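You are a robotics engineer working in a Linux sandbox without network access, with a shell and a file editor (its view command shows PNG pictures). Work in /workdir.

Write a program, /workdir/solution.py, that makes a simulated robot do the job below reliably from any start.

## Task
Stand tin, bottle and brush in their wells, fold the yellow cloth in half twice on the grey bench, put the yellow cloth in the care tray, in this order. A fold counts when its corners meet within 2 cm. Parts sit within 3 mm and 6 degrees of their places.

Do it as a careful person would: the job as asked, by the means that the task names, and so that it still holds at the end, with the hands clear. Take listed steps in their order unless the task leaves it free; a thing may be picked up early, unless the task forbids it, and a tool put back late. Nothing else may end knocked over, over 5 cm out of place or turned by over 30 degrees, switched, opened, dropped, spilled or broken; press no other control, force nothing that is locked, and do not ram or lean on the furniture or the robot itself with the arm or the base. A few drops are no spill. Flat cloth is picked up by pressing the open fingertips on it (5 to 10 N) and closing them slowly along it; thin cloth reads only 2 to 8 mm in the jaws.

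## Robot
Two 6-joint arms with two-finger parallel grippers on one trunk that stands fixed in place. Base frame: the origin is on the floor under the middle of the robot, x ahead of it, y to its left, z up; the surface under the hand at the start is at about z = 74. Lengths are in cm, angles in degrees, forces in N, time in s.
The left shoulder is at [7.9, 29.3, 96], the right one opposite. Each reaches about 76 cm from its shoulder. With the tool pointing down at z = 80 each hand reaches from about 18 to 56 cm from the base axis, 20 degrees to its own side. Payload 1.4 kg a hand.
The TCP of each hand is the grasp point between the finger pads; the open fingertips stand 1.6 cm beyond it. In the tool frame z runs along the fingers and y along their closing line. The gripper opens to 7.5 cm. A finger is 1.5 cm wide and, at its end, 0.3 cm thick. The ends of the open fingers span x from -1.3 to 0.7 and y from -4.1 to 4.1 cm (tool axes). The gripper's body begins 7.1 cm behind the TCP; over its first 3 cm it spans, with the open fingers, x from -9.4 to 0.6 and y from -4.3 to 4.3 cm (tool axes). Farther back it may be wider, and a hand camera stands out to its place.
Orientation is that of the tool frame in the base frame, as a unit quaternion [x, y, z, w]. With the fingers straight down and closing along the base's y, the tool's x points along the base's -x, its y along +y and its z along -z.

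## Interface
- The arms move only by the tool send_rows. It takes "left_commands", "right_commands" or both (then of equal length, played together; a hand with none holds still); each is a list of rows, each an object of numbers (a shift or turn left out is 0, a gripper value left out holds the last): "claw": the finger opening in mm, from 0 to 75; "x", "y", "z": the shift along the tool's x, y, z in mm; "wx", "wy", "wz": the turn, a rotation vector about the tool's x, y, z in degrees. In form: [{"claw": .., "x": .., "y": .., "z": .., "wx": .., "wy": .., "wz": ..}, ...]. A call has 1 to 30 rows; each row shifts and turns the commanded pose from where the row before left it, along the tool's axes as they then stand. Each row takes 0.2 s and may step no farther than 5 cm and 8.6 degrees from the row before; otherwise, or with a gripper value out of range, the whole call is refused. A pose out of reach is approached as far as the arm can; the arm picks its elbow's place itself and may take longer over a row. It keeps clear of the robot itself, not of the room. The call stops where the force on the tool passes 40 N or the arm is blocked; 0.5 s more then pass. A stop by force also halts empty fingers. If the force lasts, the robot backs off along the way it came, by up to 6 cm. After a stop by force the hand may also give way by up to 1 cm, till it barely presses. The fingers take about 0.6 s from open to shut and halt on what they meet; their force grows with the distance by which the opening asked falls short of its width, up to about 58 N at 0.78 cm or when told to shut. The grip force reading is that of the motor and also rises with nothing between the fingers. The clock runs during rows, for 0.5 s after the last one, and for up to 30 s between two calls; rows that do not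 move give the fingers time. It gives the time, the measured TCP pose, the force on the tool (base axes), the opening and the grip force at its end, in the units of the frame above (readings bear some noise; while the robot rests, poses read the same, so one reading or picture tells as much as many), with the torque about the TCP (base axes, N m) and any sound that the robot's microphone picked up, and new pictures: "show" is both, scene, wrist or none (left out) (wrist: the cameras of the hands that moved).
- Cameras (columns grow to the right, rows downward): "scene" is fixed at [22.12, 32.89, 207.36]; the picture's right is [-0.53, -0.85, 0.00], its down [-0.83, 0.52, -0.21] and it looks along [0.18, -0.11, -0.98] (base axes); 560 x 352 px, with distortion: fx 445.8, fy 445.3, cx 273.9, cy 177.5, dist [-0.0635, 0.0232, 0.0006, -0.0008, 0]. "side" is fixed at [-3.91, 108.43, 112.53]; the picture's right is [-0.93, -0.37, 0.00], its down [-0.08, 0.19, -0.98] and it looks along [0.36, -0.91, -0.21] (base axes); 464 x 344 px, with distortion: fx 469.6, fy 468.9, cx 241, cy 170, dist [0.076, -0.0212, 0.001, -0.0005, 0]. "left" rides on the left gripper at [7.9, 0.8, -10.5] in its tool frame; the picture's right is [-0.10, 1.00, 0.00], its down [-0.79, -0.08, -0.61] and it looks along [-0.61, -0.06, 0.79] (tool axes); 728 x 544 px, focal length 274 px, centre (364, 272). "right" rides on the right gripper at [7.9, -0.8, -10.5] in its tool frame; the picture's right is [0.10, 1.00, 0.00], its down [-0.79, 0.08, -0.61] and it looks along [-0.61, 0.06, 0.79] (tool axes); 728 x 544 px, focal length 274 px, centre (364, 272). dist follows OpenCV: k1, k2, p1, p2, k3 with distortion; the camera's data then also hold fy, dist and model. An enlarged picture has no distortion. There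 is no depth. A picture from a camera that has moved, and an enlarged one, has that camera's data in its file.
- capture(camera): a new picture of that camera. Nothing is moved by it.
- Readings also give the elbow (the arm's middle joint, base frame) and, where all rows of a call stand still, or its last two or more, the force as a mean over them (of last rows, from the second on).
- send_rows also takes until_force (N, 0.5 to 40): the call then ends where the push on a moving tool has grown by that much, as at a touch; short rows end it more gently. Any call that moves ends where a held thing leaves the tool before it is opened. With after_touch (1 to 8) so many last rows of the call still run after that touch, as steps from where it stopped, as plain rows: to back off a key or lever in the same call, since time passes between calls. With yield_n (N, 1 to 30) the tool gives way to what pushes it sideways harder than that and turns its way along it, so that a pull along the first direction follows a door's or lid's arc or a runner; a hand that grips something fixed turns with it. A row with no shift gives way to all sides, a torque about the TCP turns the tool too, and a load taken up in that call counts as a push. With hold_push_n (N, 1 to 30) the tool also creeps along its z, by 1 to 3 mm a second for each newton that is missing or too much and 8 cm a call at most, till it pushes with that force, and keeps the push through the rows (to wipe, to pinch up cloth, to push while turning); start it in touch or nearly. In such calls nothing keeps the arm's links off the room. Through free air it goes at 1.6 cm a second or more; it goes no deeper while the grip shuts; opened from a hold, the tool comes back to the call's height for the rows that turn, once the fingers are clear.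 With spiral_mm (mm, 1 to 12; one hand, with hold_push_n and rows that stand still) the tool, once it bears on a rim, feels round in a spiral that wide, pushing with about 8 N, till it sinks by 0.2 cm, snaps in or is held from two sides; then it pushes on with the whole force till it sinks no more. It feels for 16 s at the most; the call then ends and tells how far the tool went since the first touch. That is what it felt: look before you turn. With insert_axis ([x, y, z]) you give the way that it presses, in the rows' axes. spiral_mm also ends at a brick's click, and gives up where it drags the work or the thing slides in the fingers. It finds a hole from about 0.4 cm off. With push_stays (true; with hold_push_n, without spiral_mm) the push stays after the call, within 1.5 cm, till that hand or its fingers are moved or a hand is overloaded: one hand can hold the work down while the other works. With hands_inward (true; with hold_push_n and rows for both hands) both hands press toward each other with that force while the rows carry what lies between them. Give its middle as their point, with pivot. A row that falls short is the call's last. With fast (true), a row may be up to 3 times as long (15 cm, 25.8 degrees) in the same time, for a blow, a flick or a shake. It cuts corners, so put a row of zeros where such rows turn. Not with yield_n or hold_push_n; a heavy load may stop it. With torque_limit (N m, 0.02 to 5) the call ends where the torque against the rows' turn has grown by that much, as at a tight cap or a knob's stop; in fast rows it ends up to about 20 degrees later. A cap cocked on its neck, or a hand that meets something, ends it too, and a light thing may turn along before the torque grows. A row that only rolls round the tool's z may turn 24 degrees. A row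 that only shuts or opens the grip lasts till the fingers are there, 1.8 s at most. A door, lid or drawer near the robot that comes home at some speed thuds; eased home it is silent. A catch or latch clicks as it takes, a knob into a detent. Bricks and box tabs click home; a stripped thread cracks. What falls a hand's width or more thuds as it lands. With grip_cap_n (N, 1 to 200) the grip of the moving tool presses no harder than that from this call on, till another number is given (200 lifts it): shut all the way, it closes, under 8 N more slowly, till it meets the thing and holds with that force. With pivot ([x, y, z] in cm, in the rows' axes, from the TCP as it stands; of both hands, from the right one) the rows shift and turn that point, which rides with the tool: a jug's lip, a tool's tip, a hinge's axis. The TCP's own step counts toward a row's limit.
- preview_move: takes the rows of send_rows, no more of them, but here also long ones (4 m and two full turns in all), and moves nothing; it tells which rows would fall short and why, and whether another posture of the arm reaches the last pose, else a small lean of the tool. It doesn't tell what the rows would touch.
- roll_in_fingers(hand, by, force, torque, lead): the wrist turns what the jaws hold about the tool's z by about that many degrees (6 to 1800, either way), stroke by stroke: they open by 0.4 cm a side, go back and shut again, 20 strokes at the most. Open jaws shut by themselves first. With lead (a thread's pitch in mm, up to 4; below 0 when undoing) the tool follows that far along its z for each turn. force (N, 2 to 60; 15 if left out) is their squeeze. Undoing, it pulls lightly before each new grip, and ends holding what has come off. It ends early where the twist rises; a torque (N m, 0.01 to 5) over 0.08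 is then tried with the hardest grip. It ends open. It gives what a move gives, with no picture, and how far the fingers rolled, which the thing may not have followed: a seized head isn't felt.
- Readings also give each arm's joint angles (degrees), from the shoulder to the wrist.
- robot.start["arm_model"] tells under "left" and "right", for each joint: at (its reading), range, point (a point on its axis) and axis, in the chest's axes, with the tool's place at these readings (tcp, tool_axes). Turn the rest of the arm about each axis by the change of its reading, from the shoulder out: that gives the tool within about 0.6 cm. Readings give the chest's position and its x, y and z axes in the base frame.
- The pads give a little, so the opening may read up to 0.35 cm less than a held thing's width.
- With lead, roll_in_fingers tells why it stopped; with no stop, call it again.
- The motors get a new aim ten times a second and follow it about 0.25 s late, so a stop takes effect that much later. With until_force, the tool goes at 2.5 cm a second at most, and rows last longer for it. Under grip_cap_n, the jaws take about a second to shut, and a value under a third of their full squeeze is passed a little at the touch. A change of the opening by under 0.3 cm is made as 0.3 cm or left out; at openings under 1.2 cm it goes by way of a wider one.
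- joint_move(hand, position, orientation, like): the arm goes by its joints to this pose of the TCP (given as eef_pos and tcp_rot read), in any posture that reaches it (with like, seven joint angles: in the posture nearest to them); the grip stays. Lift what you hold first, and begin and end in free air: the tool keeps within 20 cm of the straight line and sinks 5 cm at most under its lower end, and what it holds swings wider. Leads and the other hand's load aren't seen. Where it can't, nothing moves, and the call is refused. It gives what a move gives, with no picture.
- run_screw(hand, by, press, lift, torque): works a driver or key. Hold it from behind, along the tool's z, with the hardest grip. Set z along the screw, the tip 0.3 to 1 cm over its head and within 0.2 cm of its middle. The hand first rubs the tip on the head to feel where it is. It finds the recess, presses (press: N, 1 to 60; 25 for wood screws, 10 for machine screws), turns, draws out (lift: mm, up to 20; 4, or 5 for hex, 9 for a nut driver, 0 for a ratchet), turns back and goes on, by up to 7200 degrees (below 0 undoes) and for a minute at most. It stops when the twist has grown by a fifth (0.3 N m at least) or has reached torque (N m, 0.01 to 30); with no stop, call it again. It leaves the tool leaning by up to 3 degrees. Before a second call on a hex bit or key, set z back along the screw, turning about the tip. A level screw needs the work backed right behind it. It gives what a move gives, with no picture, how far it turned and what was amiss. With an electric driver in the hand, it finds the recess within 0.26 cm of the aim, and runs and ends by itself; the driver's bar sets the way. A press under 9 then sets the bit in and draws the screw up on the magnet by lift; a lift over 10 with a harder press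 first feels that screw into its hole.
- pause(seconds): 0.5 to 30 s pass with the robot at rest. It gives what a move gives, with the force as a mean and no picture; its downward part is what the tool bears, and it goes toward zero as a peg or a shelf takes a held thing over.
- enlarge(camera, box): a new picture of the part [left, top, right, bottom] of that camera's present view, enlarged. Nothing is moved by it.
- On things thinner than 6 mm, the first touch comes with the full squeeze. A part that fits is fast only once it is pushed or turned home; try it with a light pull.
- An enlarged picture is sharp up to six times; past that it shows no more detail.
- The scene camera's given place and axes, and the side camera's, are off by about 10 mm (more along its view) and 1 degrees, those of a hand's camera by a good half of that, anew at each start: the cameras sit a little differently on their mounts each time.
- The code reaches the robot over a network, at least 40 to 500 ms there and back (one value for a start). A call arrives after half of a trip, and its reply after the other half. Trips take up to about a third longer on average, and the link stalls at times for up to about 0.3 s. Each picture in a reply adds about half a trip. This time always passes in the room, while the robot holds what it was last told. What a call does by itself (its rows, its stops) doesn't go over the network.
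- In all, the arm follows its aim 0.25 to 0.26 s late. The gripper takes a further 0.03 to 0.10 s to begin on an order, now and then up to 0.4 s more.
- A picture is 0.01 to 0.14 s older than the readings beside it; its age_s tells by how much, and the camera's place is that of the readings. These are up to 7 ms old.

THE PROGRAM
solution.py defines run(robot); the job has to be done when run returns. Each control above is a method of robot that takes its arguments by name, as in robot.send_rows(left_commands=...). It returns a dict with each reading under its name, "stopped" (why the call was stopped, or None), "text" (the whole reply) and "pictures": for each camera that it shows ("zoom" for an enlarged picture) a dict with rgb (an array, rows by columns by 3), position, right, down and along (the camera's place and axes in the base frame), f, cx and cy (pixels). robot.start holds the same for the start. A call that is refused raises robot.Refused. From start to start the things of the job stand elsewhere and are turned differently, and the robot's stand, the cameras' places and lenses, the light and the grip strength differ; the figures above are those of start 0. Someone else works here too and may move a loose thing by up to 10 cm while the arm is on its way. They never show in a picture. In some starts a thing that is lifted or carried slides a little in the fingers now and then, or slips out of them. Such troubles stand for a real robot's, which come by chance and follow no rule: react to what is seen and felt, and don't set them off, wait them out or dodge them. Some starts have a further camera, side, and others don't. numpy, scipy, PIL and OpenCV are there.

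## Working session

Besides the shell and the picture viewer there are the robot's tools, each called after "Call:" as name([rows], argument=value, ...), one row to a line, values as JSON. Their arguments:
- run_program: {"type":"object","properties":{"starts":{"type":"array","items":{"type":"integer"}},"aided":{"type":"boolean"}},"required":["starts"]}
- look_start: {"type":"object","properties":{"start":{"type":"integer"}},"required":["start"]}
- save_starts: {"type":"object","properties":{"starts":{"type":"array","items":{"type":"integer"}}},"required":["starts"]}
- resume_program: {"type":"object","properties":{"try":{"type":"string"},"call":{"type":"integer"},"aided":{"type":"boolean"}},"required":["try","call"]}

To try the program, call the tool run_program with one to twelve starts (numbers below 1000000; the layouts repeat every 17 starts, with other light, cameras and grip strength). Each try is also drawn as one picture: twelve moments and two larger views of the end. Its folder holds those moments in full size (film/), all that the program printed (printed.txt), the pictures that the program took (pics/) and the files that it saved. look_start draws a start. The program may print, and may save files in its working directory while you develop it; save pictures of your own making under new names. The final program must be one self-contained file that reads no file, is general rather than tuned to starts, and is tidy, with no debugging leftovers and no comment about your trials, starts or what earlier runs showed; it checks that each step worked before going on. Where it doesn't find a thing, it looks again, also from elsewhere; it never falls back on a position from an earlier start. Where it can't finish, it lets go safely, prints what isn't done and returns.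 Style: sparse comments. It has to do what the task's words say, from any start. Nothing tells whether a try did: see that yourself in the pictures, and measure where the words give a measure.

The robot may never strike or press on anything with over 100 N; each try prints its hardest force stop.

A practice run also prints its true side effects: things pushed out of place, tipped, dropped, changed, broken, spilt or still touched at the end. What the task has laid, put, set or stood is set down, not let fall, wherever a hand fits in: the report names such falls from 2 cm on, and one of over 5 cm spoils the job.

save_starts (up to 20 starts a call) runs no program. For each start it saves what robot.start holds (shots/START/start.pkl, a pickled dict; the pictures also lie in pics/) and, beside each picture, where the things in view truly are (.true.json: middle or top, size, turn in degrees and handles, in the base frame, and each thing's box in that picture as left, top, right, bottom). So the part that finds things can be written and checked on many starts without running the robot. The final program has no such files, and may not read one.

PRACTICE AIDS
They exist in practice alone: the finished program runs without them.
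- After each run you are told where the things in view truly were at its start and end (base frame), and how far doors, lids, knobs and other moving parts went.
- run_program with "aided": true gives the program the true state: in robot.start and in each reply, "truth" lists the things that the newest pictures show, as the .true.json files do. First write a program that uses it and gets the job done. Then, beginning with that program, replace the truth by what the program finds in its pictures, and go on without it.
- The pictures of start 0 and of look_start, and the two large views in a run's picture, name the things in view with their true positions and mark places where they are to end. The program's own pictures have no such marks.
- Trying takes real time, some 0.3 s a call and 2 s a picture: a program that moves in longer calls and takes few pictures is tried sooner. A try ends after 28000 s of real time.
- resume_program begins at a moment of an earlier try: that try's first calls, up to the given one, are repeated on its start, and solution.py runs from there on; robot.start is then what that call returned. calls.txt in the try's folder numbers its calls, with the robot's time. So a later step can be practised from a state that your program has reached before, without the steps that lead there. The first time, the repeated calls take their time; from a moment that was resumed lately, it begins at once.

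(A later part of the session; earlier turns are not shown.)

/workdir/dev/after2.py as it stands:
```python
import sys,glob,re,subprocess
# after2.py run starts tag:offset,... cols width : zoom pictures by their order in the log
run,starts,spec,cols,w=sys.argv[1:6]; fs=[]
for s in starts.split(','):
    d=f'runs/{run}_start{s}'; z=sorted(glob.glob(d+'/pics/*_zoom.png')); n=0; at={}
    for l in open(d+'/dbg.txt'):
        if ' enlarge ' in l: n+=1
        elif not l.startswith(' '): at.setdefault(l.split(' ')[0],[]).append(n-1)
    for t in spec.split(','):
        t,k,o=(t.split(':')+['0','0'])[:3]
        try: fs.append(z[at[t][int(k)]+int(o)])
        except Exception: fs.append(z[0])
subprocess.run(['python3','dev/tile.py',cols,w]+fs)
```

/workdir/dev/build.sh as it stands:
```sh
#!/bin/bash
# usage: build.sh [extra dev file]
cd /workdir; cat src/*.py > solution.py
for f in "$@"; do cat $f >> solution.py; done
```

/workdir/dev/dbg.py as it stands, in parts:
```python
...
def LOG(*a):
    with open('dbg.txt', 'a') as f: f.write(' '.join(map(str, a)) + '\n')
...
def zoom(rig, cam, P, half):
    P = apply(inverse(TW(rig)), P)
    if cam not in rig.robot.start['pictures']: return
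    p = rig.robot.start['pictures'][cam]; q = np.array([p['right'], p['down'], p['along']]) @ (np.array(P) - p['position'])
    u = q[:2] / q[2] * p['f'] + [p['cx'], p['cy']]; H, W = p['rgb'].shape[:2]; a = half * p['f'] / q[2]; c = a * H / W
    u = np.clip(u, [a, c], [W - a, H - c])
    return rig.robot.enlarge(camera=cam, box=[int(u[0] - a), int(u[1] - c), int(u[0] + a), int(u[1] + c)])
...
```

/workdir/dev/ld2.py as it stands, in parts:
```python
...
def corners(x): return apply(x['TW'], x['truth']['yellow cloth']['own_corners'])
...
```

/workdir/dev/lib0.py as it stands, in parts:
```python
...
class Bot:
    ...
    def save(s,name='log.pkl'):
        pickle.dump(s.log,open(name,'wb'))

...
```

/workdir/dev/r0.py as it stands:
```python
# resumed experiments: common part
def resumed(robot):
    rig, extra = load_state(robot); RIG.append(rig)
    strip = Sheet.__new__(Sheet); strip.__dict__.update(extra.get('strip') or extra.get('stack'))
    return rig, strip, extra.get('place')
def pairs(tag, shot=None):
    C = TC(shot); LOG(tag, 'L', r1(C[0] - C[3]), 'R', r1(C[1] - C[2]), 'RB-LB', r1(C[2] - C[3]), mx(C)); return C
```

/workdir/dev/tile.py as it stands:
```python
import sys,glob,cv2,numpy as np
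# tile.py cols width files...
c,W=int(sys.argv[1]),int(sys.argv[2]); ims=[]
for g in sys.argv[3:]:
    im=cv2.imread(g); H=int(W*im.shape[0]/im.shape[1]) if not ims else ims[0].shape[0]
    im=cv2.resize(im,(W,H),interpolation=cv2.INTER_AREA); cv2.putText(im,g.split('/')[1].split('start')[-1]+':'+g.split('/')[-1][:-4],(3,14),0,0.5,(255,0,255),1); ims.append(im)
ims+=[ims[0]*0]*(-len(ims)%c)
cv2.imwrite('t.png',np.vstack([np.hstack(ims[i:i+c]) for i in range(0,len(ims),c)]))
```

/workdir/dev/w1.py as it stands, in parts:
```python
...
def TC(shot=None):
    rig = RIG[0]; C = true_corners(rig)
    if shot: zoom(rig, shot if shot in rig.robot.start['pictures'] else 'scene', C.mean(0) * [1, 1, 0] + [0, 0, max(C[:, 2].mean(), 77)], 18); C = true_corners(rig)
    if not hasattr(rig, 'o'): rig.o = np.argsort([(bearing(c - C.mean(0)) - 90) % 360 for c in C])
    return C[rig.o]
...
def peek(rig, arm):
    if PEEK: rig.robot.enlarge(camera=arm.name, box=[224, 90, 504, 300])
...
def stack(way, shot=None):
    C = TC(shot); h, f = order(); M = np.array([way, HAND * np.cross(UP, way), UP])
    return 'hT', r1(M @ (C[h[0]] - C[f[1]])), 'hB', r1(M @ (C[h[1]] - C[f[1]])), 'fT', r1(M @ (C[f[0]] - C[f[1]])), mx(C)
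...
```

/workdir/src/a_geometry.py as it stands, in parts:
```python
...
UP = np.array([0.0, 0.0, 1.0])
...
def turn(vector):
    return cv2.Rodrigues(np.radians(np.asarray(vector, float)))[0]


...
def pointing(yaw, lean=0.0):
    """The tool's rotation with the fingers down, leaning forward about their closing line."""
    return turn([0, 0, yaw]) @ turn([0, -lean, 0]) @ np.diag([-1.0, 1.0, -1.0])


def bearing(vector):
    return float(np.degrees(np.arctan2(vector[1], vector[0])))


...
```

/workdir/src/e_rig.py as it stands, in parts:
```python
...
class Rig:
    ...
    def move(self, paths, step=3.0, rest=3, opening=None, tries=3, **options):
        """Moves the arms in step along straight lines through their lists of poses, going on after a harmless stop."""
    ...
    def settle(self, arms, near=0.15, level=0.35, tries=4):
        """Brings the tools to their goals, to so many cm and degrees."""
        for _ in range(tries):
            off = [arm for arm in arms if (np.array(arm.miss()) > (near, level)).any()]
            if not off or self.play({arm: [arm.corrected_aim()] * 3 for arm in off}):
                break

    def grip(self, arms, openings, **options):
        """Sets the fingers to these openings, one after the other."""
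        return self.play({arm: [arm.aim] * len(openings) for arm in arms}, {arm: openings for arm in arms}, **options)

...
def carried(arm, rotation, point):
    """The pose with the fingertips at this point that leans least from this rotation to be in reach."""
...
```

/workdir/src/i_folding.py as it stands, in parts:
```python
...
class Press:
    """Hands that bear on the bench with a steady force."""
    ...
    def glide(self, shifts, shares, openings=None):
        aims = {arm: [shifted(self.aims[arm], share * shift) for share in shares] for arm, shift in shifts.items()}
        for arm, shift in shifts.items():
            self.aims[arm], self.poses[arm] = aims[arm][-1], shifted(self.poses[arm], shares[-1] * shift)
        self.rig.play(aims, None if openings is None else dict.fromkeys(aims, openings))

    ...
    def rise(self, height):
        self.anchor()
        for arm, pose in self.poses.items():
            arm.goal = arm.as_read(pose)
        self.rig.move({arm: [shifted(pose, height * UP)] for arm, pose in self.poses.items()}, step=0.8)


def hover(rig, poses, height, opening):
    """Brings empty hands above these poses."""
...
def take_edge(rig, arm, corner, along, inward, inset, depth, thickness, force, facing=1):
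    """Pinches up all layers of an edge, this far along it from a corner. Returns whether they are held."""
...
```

View /workdir/t.png

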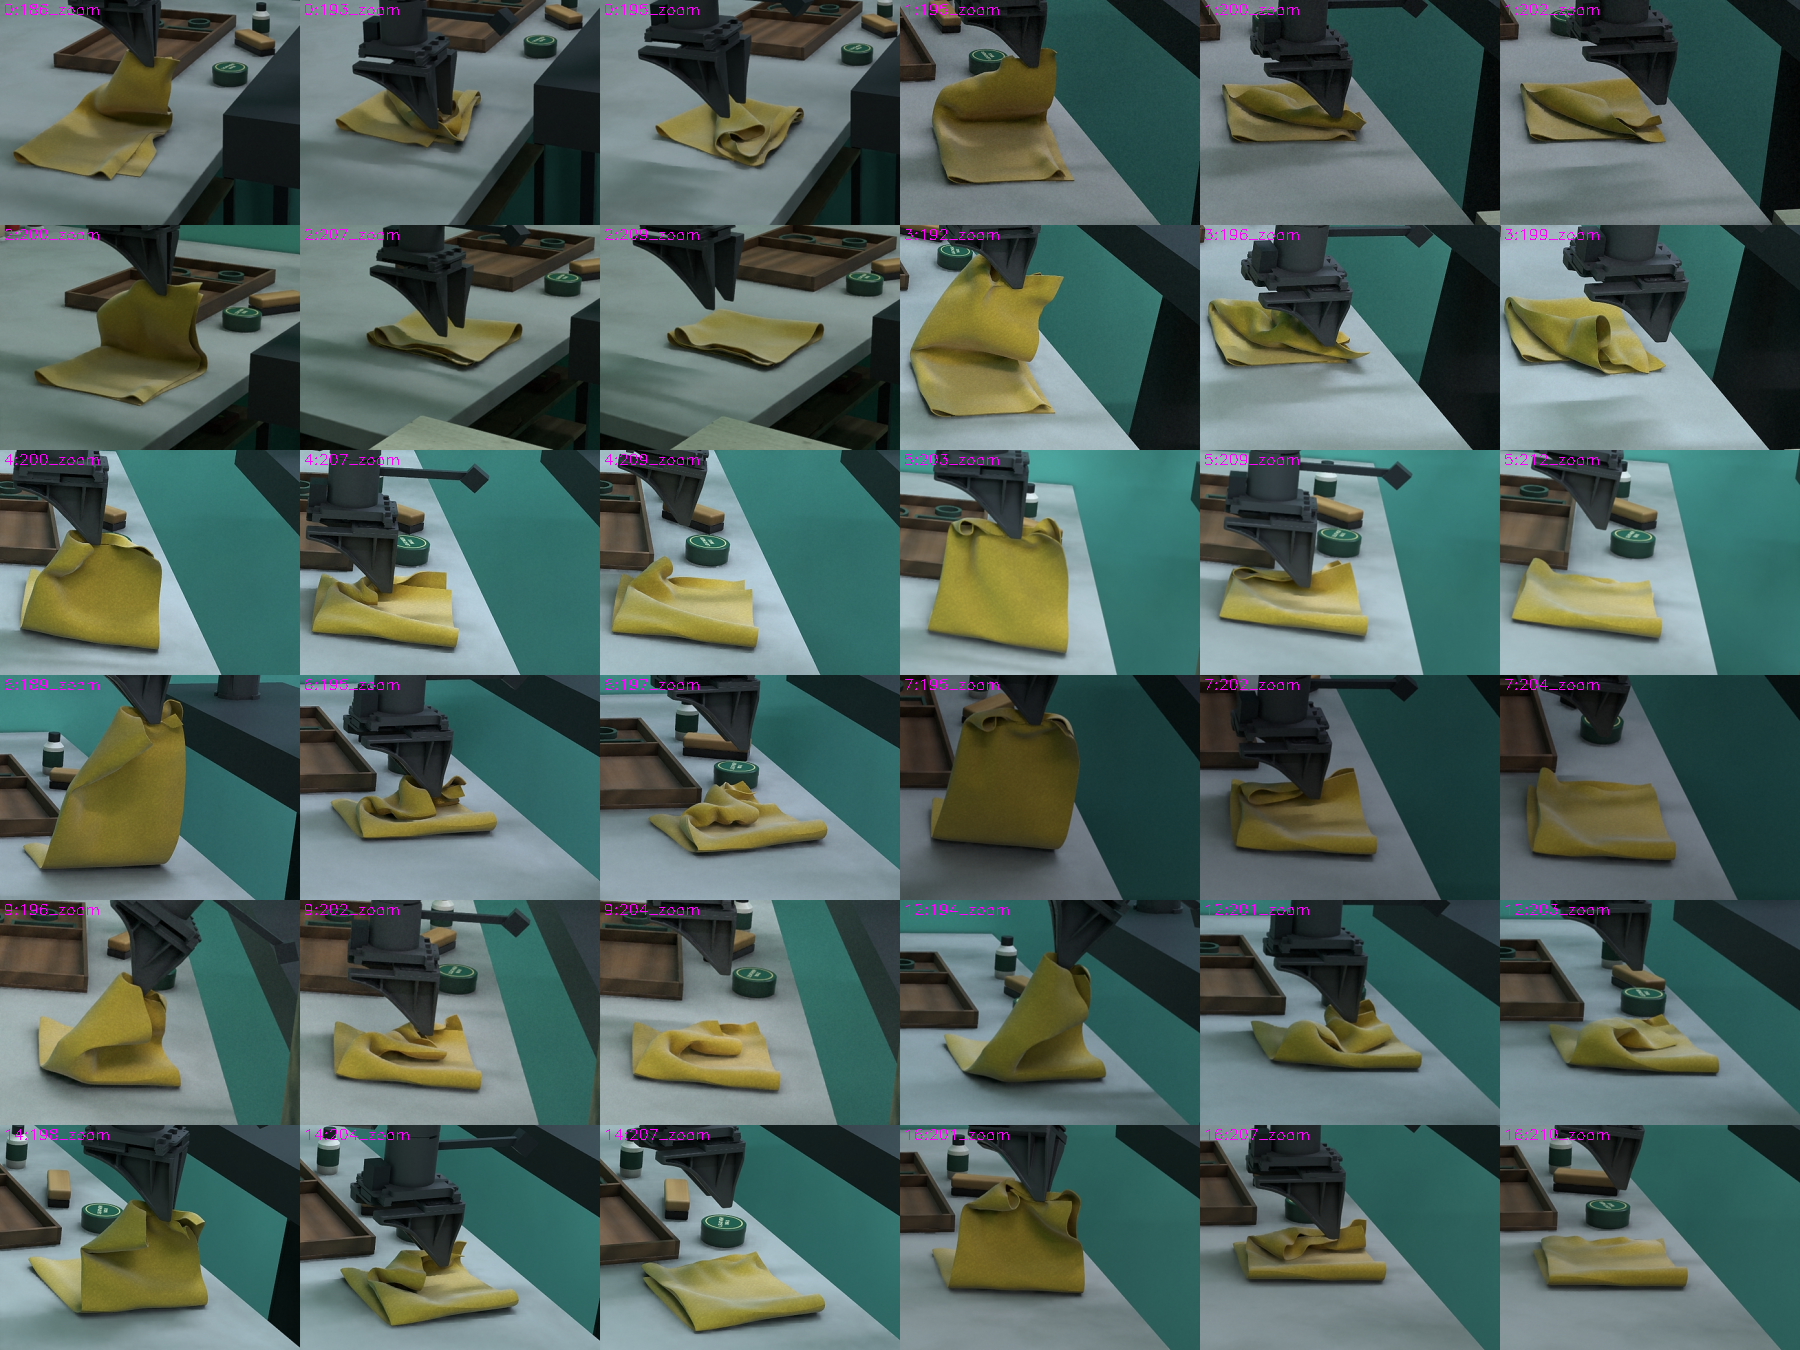

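```bash
cd /workdir; cat > dev/r1.py <<'E'
INSET, DEPTH, YAW, ROLL, LEAN, HEMM = 6.0, 3.6, 20, 30, 0, 0.2
def pat(rig, arm, point, yaw, force, stroke=None, opening=0):
    P = carried(arm, pointing(yaw), point + 0.25 * UP); hover(rig, {arm: P}, 3, opening)
    press = Press(rig, {arm: P}, force)
    if stroke is not None: press.glide({arm: stroke}, np.linspace(0, 1, 6)[1:].tolist() + [1, 1])
    press.rise(5)
def snap(rig, arm, tag):
    C = TC(); zoom(rig, 'side', C[0] * [1, 1, 0] + [2, -3, 76], 8); pairs(tag)
@guarded
def run(robot):
    rig, strip, place = resumed(robot); arm = rig.left; way = strip.right; held, free = strip.corners[:2]
    snap(rig, arm, 'START')
    pat(rig, arm, held + 2.3 * strip.far + 2.0 * way, 0, 10); snap(rig, arm, 'PATTED')
    pat(rig, arm, free + 2.3 * strip.far - 2.0 * way, 0, 10); pairs('PATTED2', 'side')
    assert take_edge(rig, arm, held, strip.far, way, INSET, DEPTH, 0.35, 12)
    def pose(out, h, k):
        R = turn(k * ROLL * np.cross(UP, way)) @ pointing(bearing(strip.far) - k * YAW, k * LEAN)
        return carried(arm, R, free + (INSET - 0.3) * strip.far + (out - 15.15) * way + h * UP)
    last = 15.15 - DEPTH - HEMM
    rig.move({arm: [pose(o, h, k) for o, h, k in [(-10.5, 6.5, 0.5), (-6.5, 11, 1), (0, 13, 1), (4, 12, 1)]]}, step=1.2); LOG('MID', stack(way, 'side'))
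    rig.move({arm: [pose(8, 7.5, 1), pose(last - 1.5, 4, 0.5), pose(last, 2.5, 0)]}, step=1.0)
    rig.settle([arm], 0.15, 1.0, 2)
    rig.grip([arm], [1.3, 2, 3, 4, 4, 4]); LOG('OPENED', stack(way, 'side'))
    rig.move({arm: [pose(last + o, h, 0) for o, h in [(0, 1.1), (7, 1.1), (8, 8)]]}, step=0.8)
    LOG('LAY_IN_FOUR', stack(way, 'side')); peek(rig, arm)
    pat(rig, arm, free + 2.0 * strip.far - 2.0 * way + 0.4 * UP, 0, 10); LOG('PAT4', stack(way, 'side')); peek(rig, arm)
E
dev/build.sh dev/dbg.py dev/w1.py dev/states.py dev/r0.py dev/r1.py; python3 -c "import solution"
```

```text
(no output)
```

Call:
resume_program(try="053_start5", call=147, aided=true)

```text
start 5: the program ran to its end; ended at 288 s after 79 calls; force stops 0; side effects: none; picture: runs/057_start5/film.png
truly, at the start (base frame, cm): green wax tin middle [39.3, -16.3, 75.2], turned -105.0 degrees; wooden polishing brush middle [40.0, -29.9, 75.4], turned 47.0 degrees; leather cream bottle middle [40.9, -39.4, 77.4], turned -84.0 degrees; yellow cloth middle [54.2, 11.4, 74.1], its own corners [[38.5, 27.0, 74.1], [38.6, -3.2, 74.1], [69.0, -3.7, 74.1], [68.9, 26.6, 74.1]], 100% lying open; grey bench top [73.7, -9.7, 74.0], turned -90.0 degrees; care tray top [57.5, -17.0, 74.6], turned -90.0 degrees
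truly, at the end (base frame, cm): green wax tin middle [39.3, -16.3, 75.2], turned -105.0 degrees; wooden polishing brush middle [40.0, -29.9, 75.4], turned 47.0 degrees; leather cream bottle middle [40.9, -39.4, 77.4], turned -84.0 degrees; yellow cloth middle [44.8, 4.4, 74.5], its own corners [[38.1, -2.9, 74.2], [38.1, -2.4, 74.1], [38.9, -3.1, 75.7], [38.3, -4.3, 75.1]], 29% lying open; grey bench top [73.7, -9.7, 74.0], turned -90.0 degrees; care tray top [57.5, -17.0, 74.6], turned -90.0 degrees; wooden care tray middle [57.5, -24.2, 75.2], turned -90.0 degrees; rolled leather strap middle [55.0, 20.3, 48.1], turned -90.0 degrees
```

```bash
cd /workdir; grep -vE "^  #" runs/057_start5/dbg.txt | tr -d "[](),'"; python3 dev/tile.py 4 400 $(ls runs/057_start5/pics/*zoom.png | tail -12)
```

```text
resumed off by -0.01  0.01 -0.01  0.   -0.01 -0.02
START L 0.4 -0.6 0.4 R 0.2 -0.2 0.1 RB-LB 0.5 -30.3 0.0 max 30.5
PATTED L -0.4 -0.7 0.1 R 0.2 -0.2 0.1 RB-LB 0.5 -30.3 0.0 max 30.5
PATTED2 L -0.4 -0.7 0.1 R -0.0 -0.3 0.2 RB-LB 0.4 -30.2 0.0 max 30.5
CLOTH_CORNER 3 -0.3 -0.2 0.1 0 0.1 0.5 0.2
TAKE_EDGE True 0.29 from tip -2.1 -4.7 1.6 -2.3 -3.9 1.2
MID hT -13.1 1.1 13.9 hB -12.3 1.2 12.6 fT 0.4 0.1 0.1 max 19.3
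OPENED hT -3.6 -0.4 1.6 hB -5.1 -0.0 0.6 fT 0.4 -0.0 0.2 max 5.5
LAY_IN_FOUR hT 1.9 0.2 1.1 hB 0.6 1.0 1.7 fT 0.5 -0.0 0.2 max 2.2
PAT4 hT 1.9 0.2 1.0 hB 0.7 0.8 1.6 fT 0.5 -0.0 0.1 max 2.2
```

View /workdir/t.png

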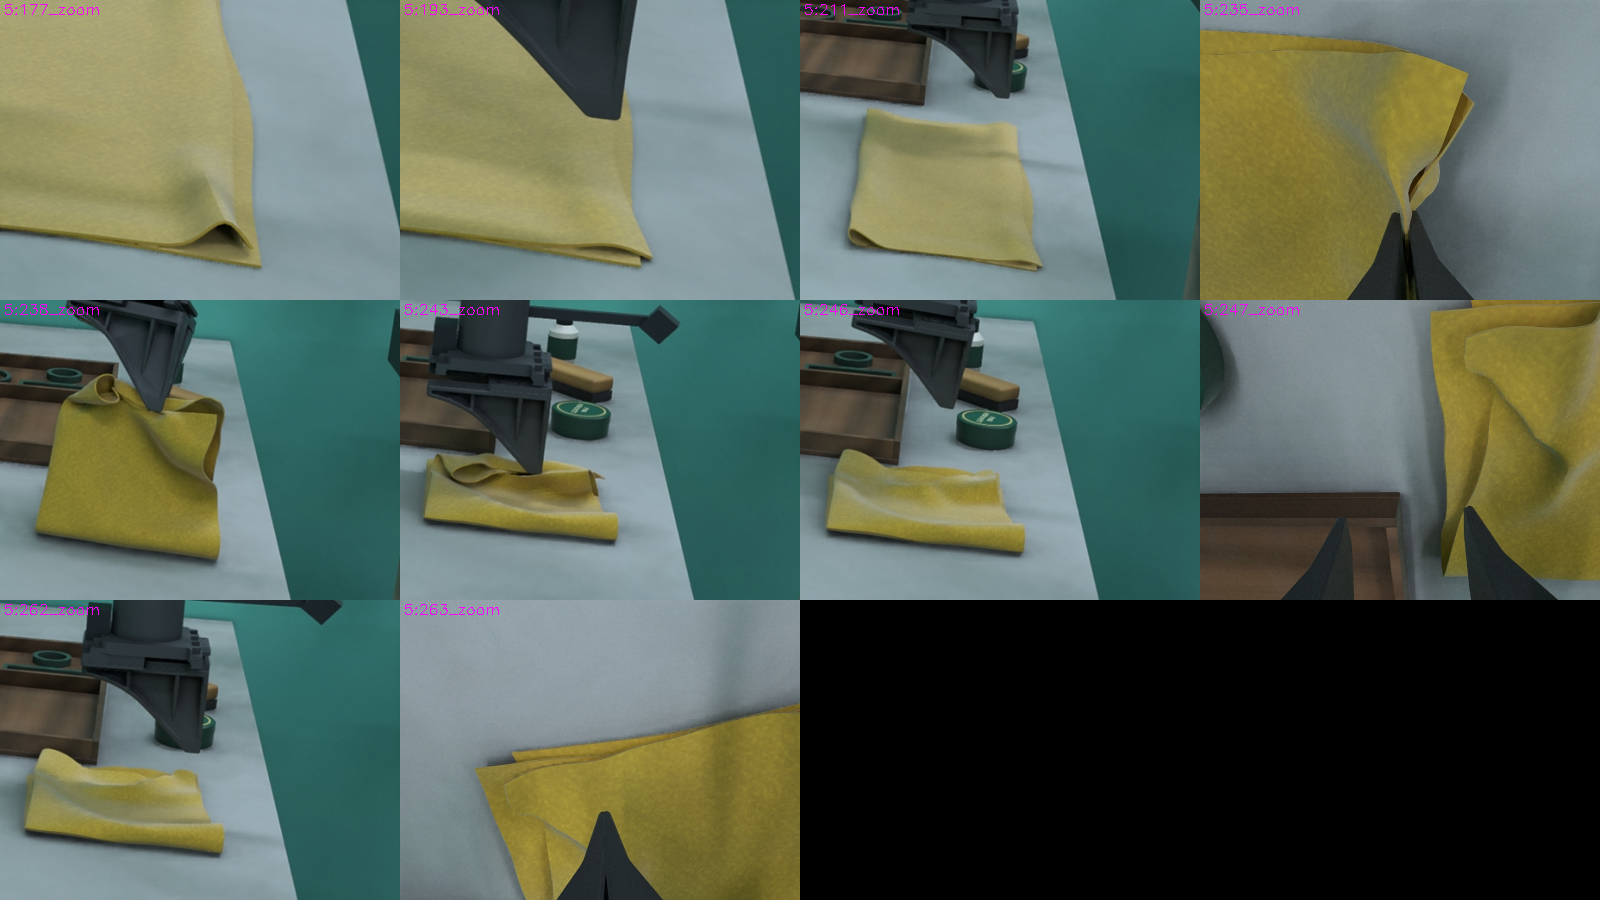

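```bash
cd /workdir; for r in 056_start0 055_start3 055_start5 056_start16; do echo == $r; awk '/^TAKE_CORNERS/{p=1} p&&!/^  #/{print} p&&/ stopped|would|left the|reach/{print} /^LAY_IN_TWO/{if(p)exit}' runs/$r/dbg.txt | tr -d "[](),'" | cut -c1-200; grep -E "^STRIP" runs/$r/dbg.txt | head -1; done; python3 dev/after2.py 056 0,16 TAKE_CORNERS,LAY_IN_TWO 4 400; cp t.png t1.png; python3 dev/after2.py 055 3,5 TAKE_CORNERS,LAY_IN_TWO 4 400; python3 -c "
from PIL import Image
a,b=Image.open('t1.png'),Image.open('t.png'); c=Image.new('RGB',(a.width,a.height+b.height)); c.paste(a,(0,0)); c.paste(b,(0,a.height)); c.save('t.png')"
```

```text
== 056_start0
TAKE_CORNERS True 0.22 0.26 -0.3 2.3 4.1 -0.6 -2.7 3.4
CLOTH_CORNER 3 0.1 -0.0 0.1
CLOTH_CORNER 2 -0.6 1.1 3.8
CLOTH_CORNER 3 0.2 -0.0 0.1
CLOTH_CORNER 2 -0.6 0.9 3.9
LAY_IN_TWO True 2.8 1.9 0.0 1.0 0.7 0.2
STRIP far [15.4, 14.5, 13.9] near [1.3, 1.3, 1.5] Bdrag [-0.9, -2.7]
== 055_start3
TAKE_CORNERS True 0.28 0.22 -0.4 2.0 3.8 -0.7 -2.8 3.5
CLOTH_CORNER 3 -1.3 -0.3 0.1
CLOTH_CORNER 2 -2.8 0.9 0.1
CLOTH_CORNER 3 -1.4 -0.2 0.1
CLOTH_CORNER 
LAY_IN_TWO True -0.4 -0.2 1.4 -2.7 -0.1 0.6
STRIP far [11.3, 10.3, 9.4] near [-2.3, -2.7, -3.0] Bdrag [-0.1, 0.0]
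== 055_start5
TAKE_CORNERS True 0.25 0.29 0.2 1.0 5.3 -0.8 -2.2 3.3
CLOTH_CORNER 3 0.0 -0.2 0.1
CLOTH_CORNER 2 0.5 0.3 0.2
CLOTH_CORNER 3 0.2 0.1 0.1
CLOTH_CORNER 2 0.6 0.4 0.2
LAY_IN_TWO True 0.9 -2.0 2.4 0.0 0.2 0.3
STRIP far [14.3, 14.0, 14.4] near [-0.6, -0.8, -0.2] Bdrag [-0.6, 0.1]
== 056_start16
TAKE_CORNERS True 0.22 0.22 -0.2 1.7 4.5 -0.3 -2.4 3.6
CLOTH_CORNER 3 -0.1 -0.1 0.1
CLOTH_CORNER 2 -0.1 0.5 0.3
CLOTH_CORNER 3 -0.2 -0.1 0.1
CLOTH_CORNER 2 -0.2 0.5 0.3
LAY_IN_TWO True 0.2 -0.3 0.5 0.3 -0.1 0.1
STRIP far [14.2, 13.8, 14.0] near [-0.6, -0.9, -0.2] Bdrag [0.0, -0.2]
```

View /workdir/t.png

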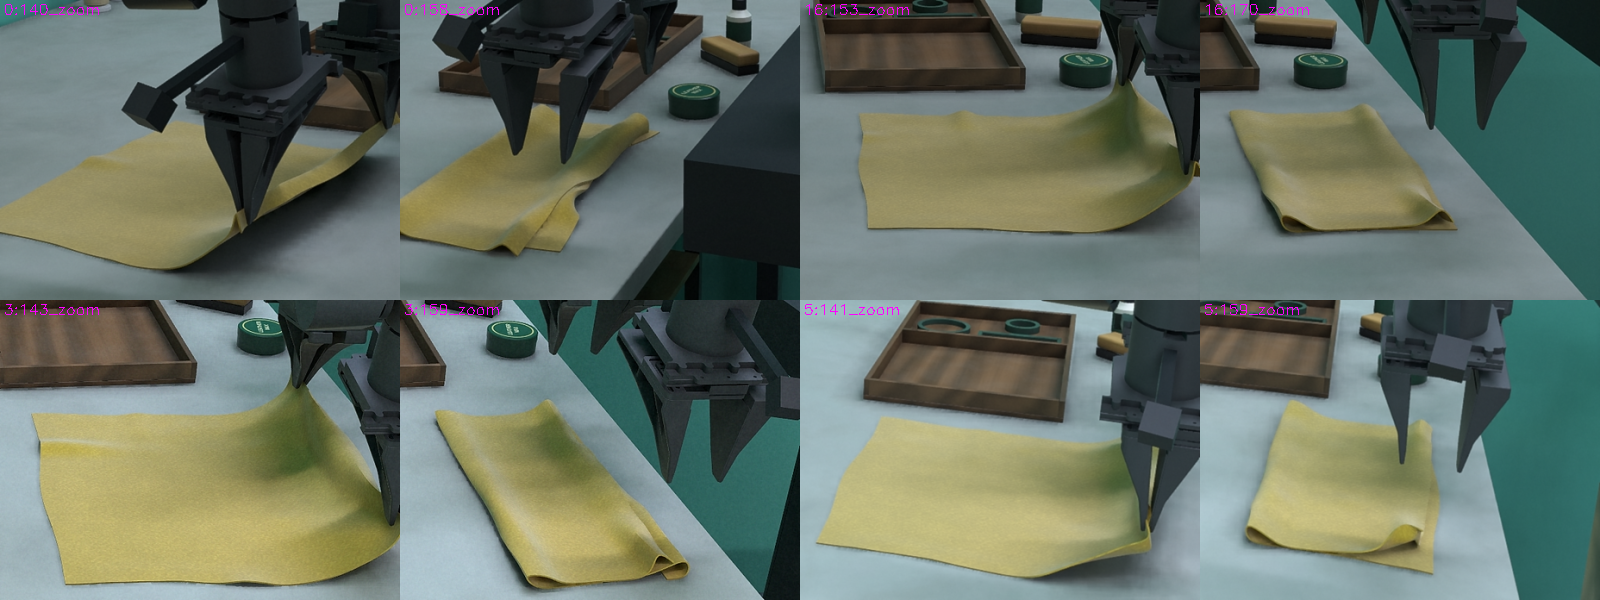

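```bash
cd /workdir; for s in 0 3; do grep -E "^(TURNED|FIND_CLOTH)" runs/056_start$s/dbg.txt | tr -d "[](),'"; done; grep -E "^TURNED" runs/055_start3/dbg.txt | tr -d "[](),'"; python3 dev/after2.py 056 0,3 TURNED:0,TURNED:1,TURNED:-1,FIND_CLOTH:-1 4 450; cp t.png t1.png;  python3 dev/after2.py 055 3,0 TURNED:0,TURNED:1,TURNED:-1,FIND_CLOTH:-1 4 450; cat > dev/cat.py <<'E'
import sys
from PIL import Image
I=[Image.open(f) for f in sys.argv[1:]]; c=Image.new('RGB',(max(i.width for i in I),sum(i.height for i in I))); y=0
for i in I: c.paste(i,(0,y)); y+=i.height
c.save('t.png')
E
python3 dev/cat.py t1.png t.png
```

```text
FIND_CLOTH 0.4 -0.0 29.8 29.9 -100.3
TURNED 50 got 49 30.1 29.5 29.7 30.1 1.2 3.3
FIND_CLOTH 0.7 0.6 29.1 29.5 -49.1
TURNED 49 got 45 30.1 28.8 30.2 29.7 -0.3 -0.1
FIND_CLOTH 0.3 1.0 29.2 28.9 -3.9
FIND_CLOTH 0.7 -0.1 29.3 29.2 -87.0
TURNED 43 got 41 30.1 29.9 30.0 30.2 0.9 3.5
FIND_CLOTH 0.8 0.3 29.0 29.0 -45.8
TURNED 46 got 43 30.2 29.7 30.2 29.9 -0.6 -0.1
FIND_CLOTH 0.6 0.7 29.1 28.8 -2.7
TURNED 43 got 42 30.1 29.9 29.8 30.1 0.9 3.3
TURNED 45 got 41 30.2 29.7 30.2 29.9 -0.6 -0.1
```

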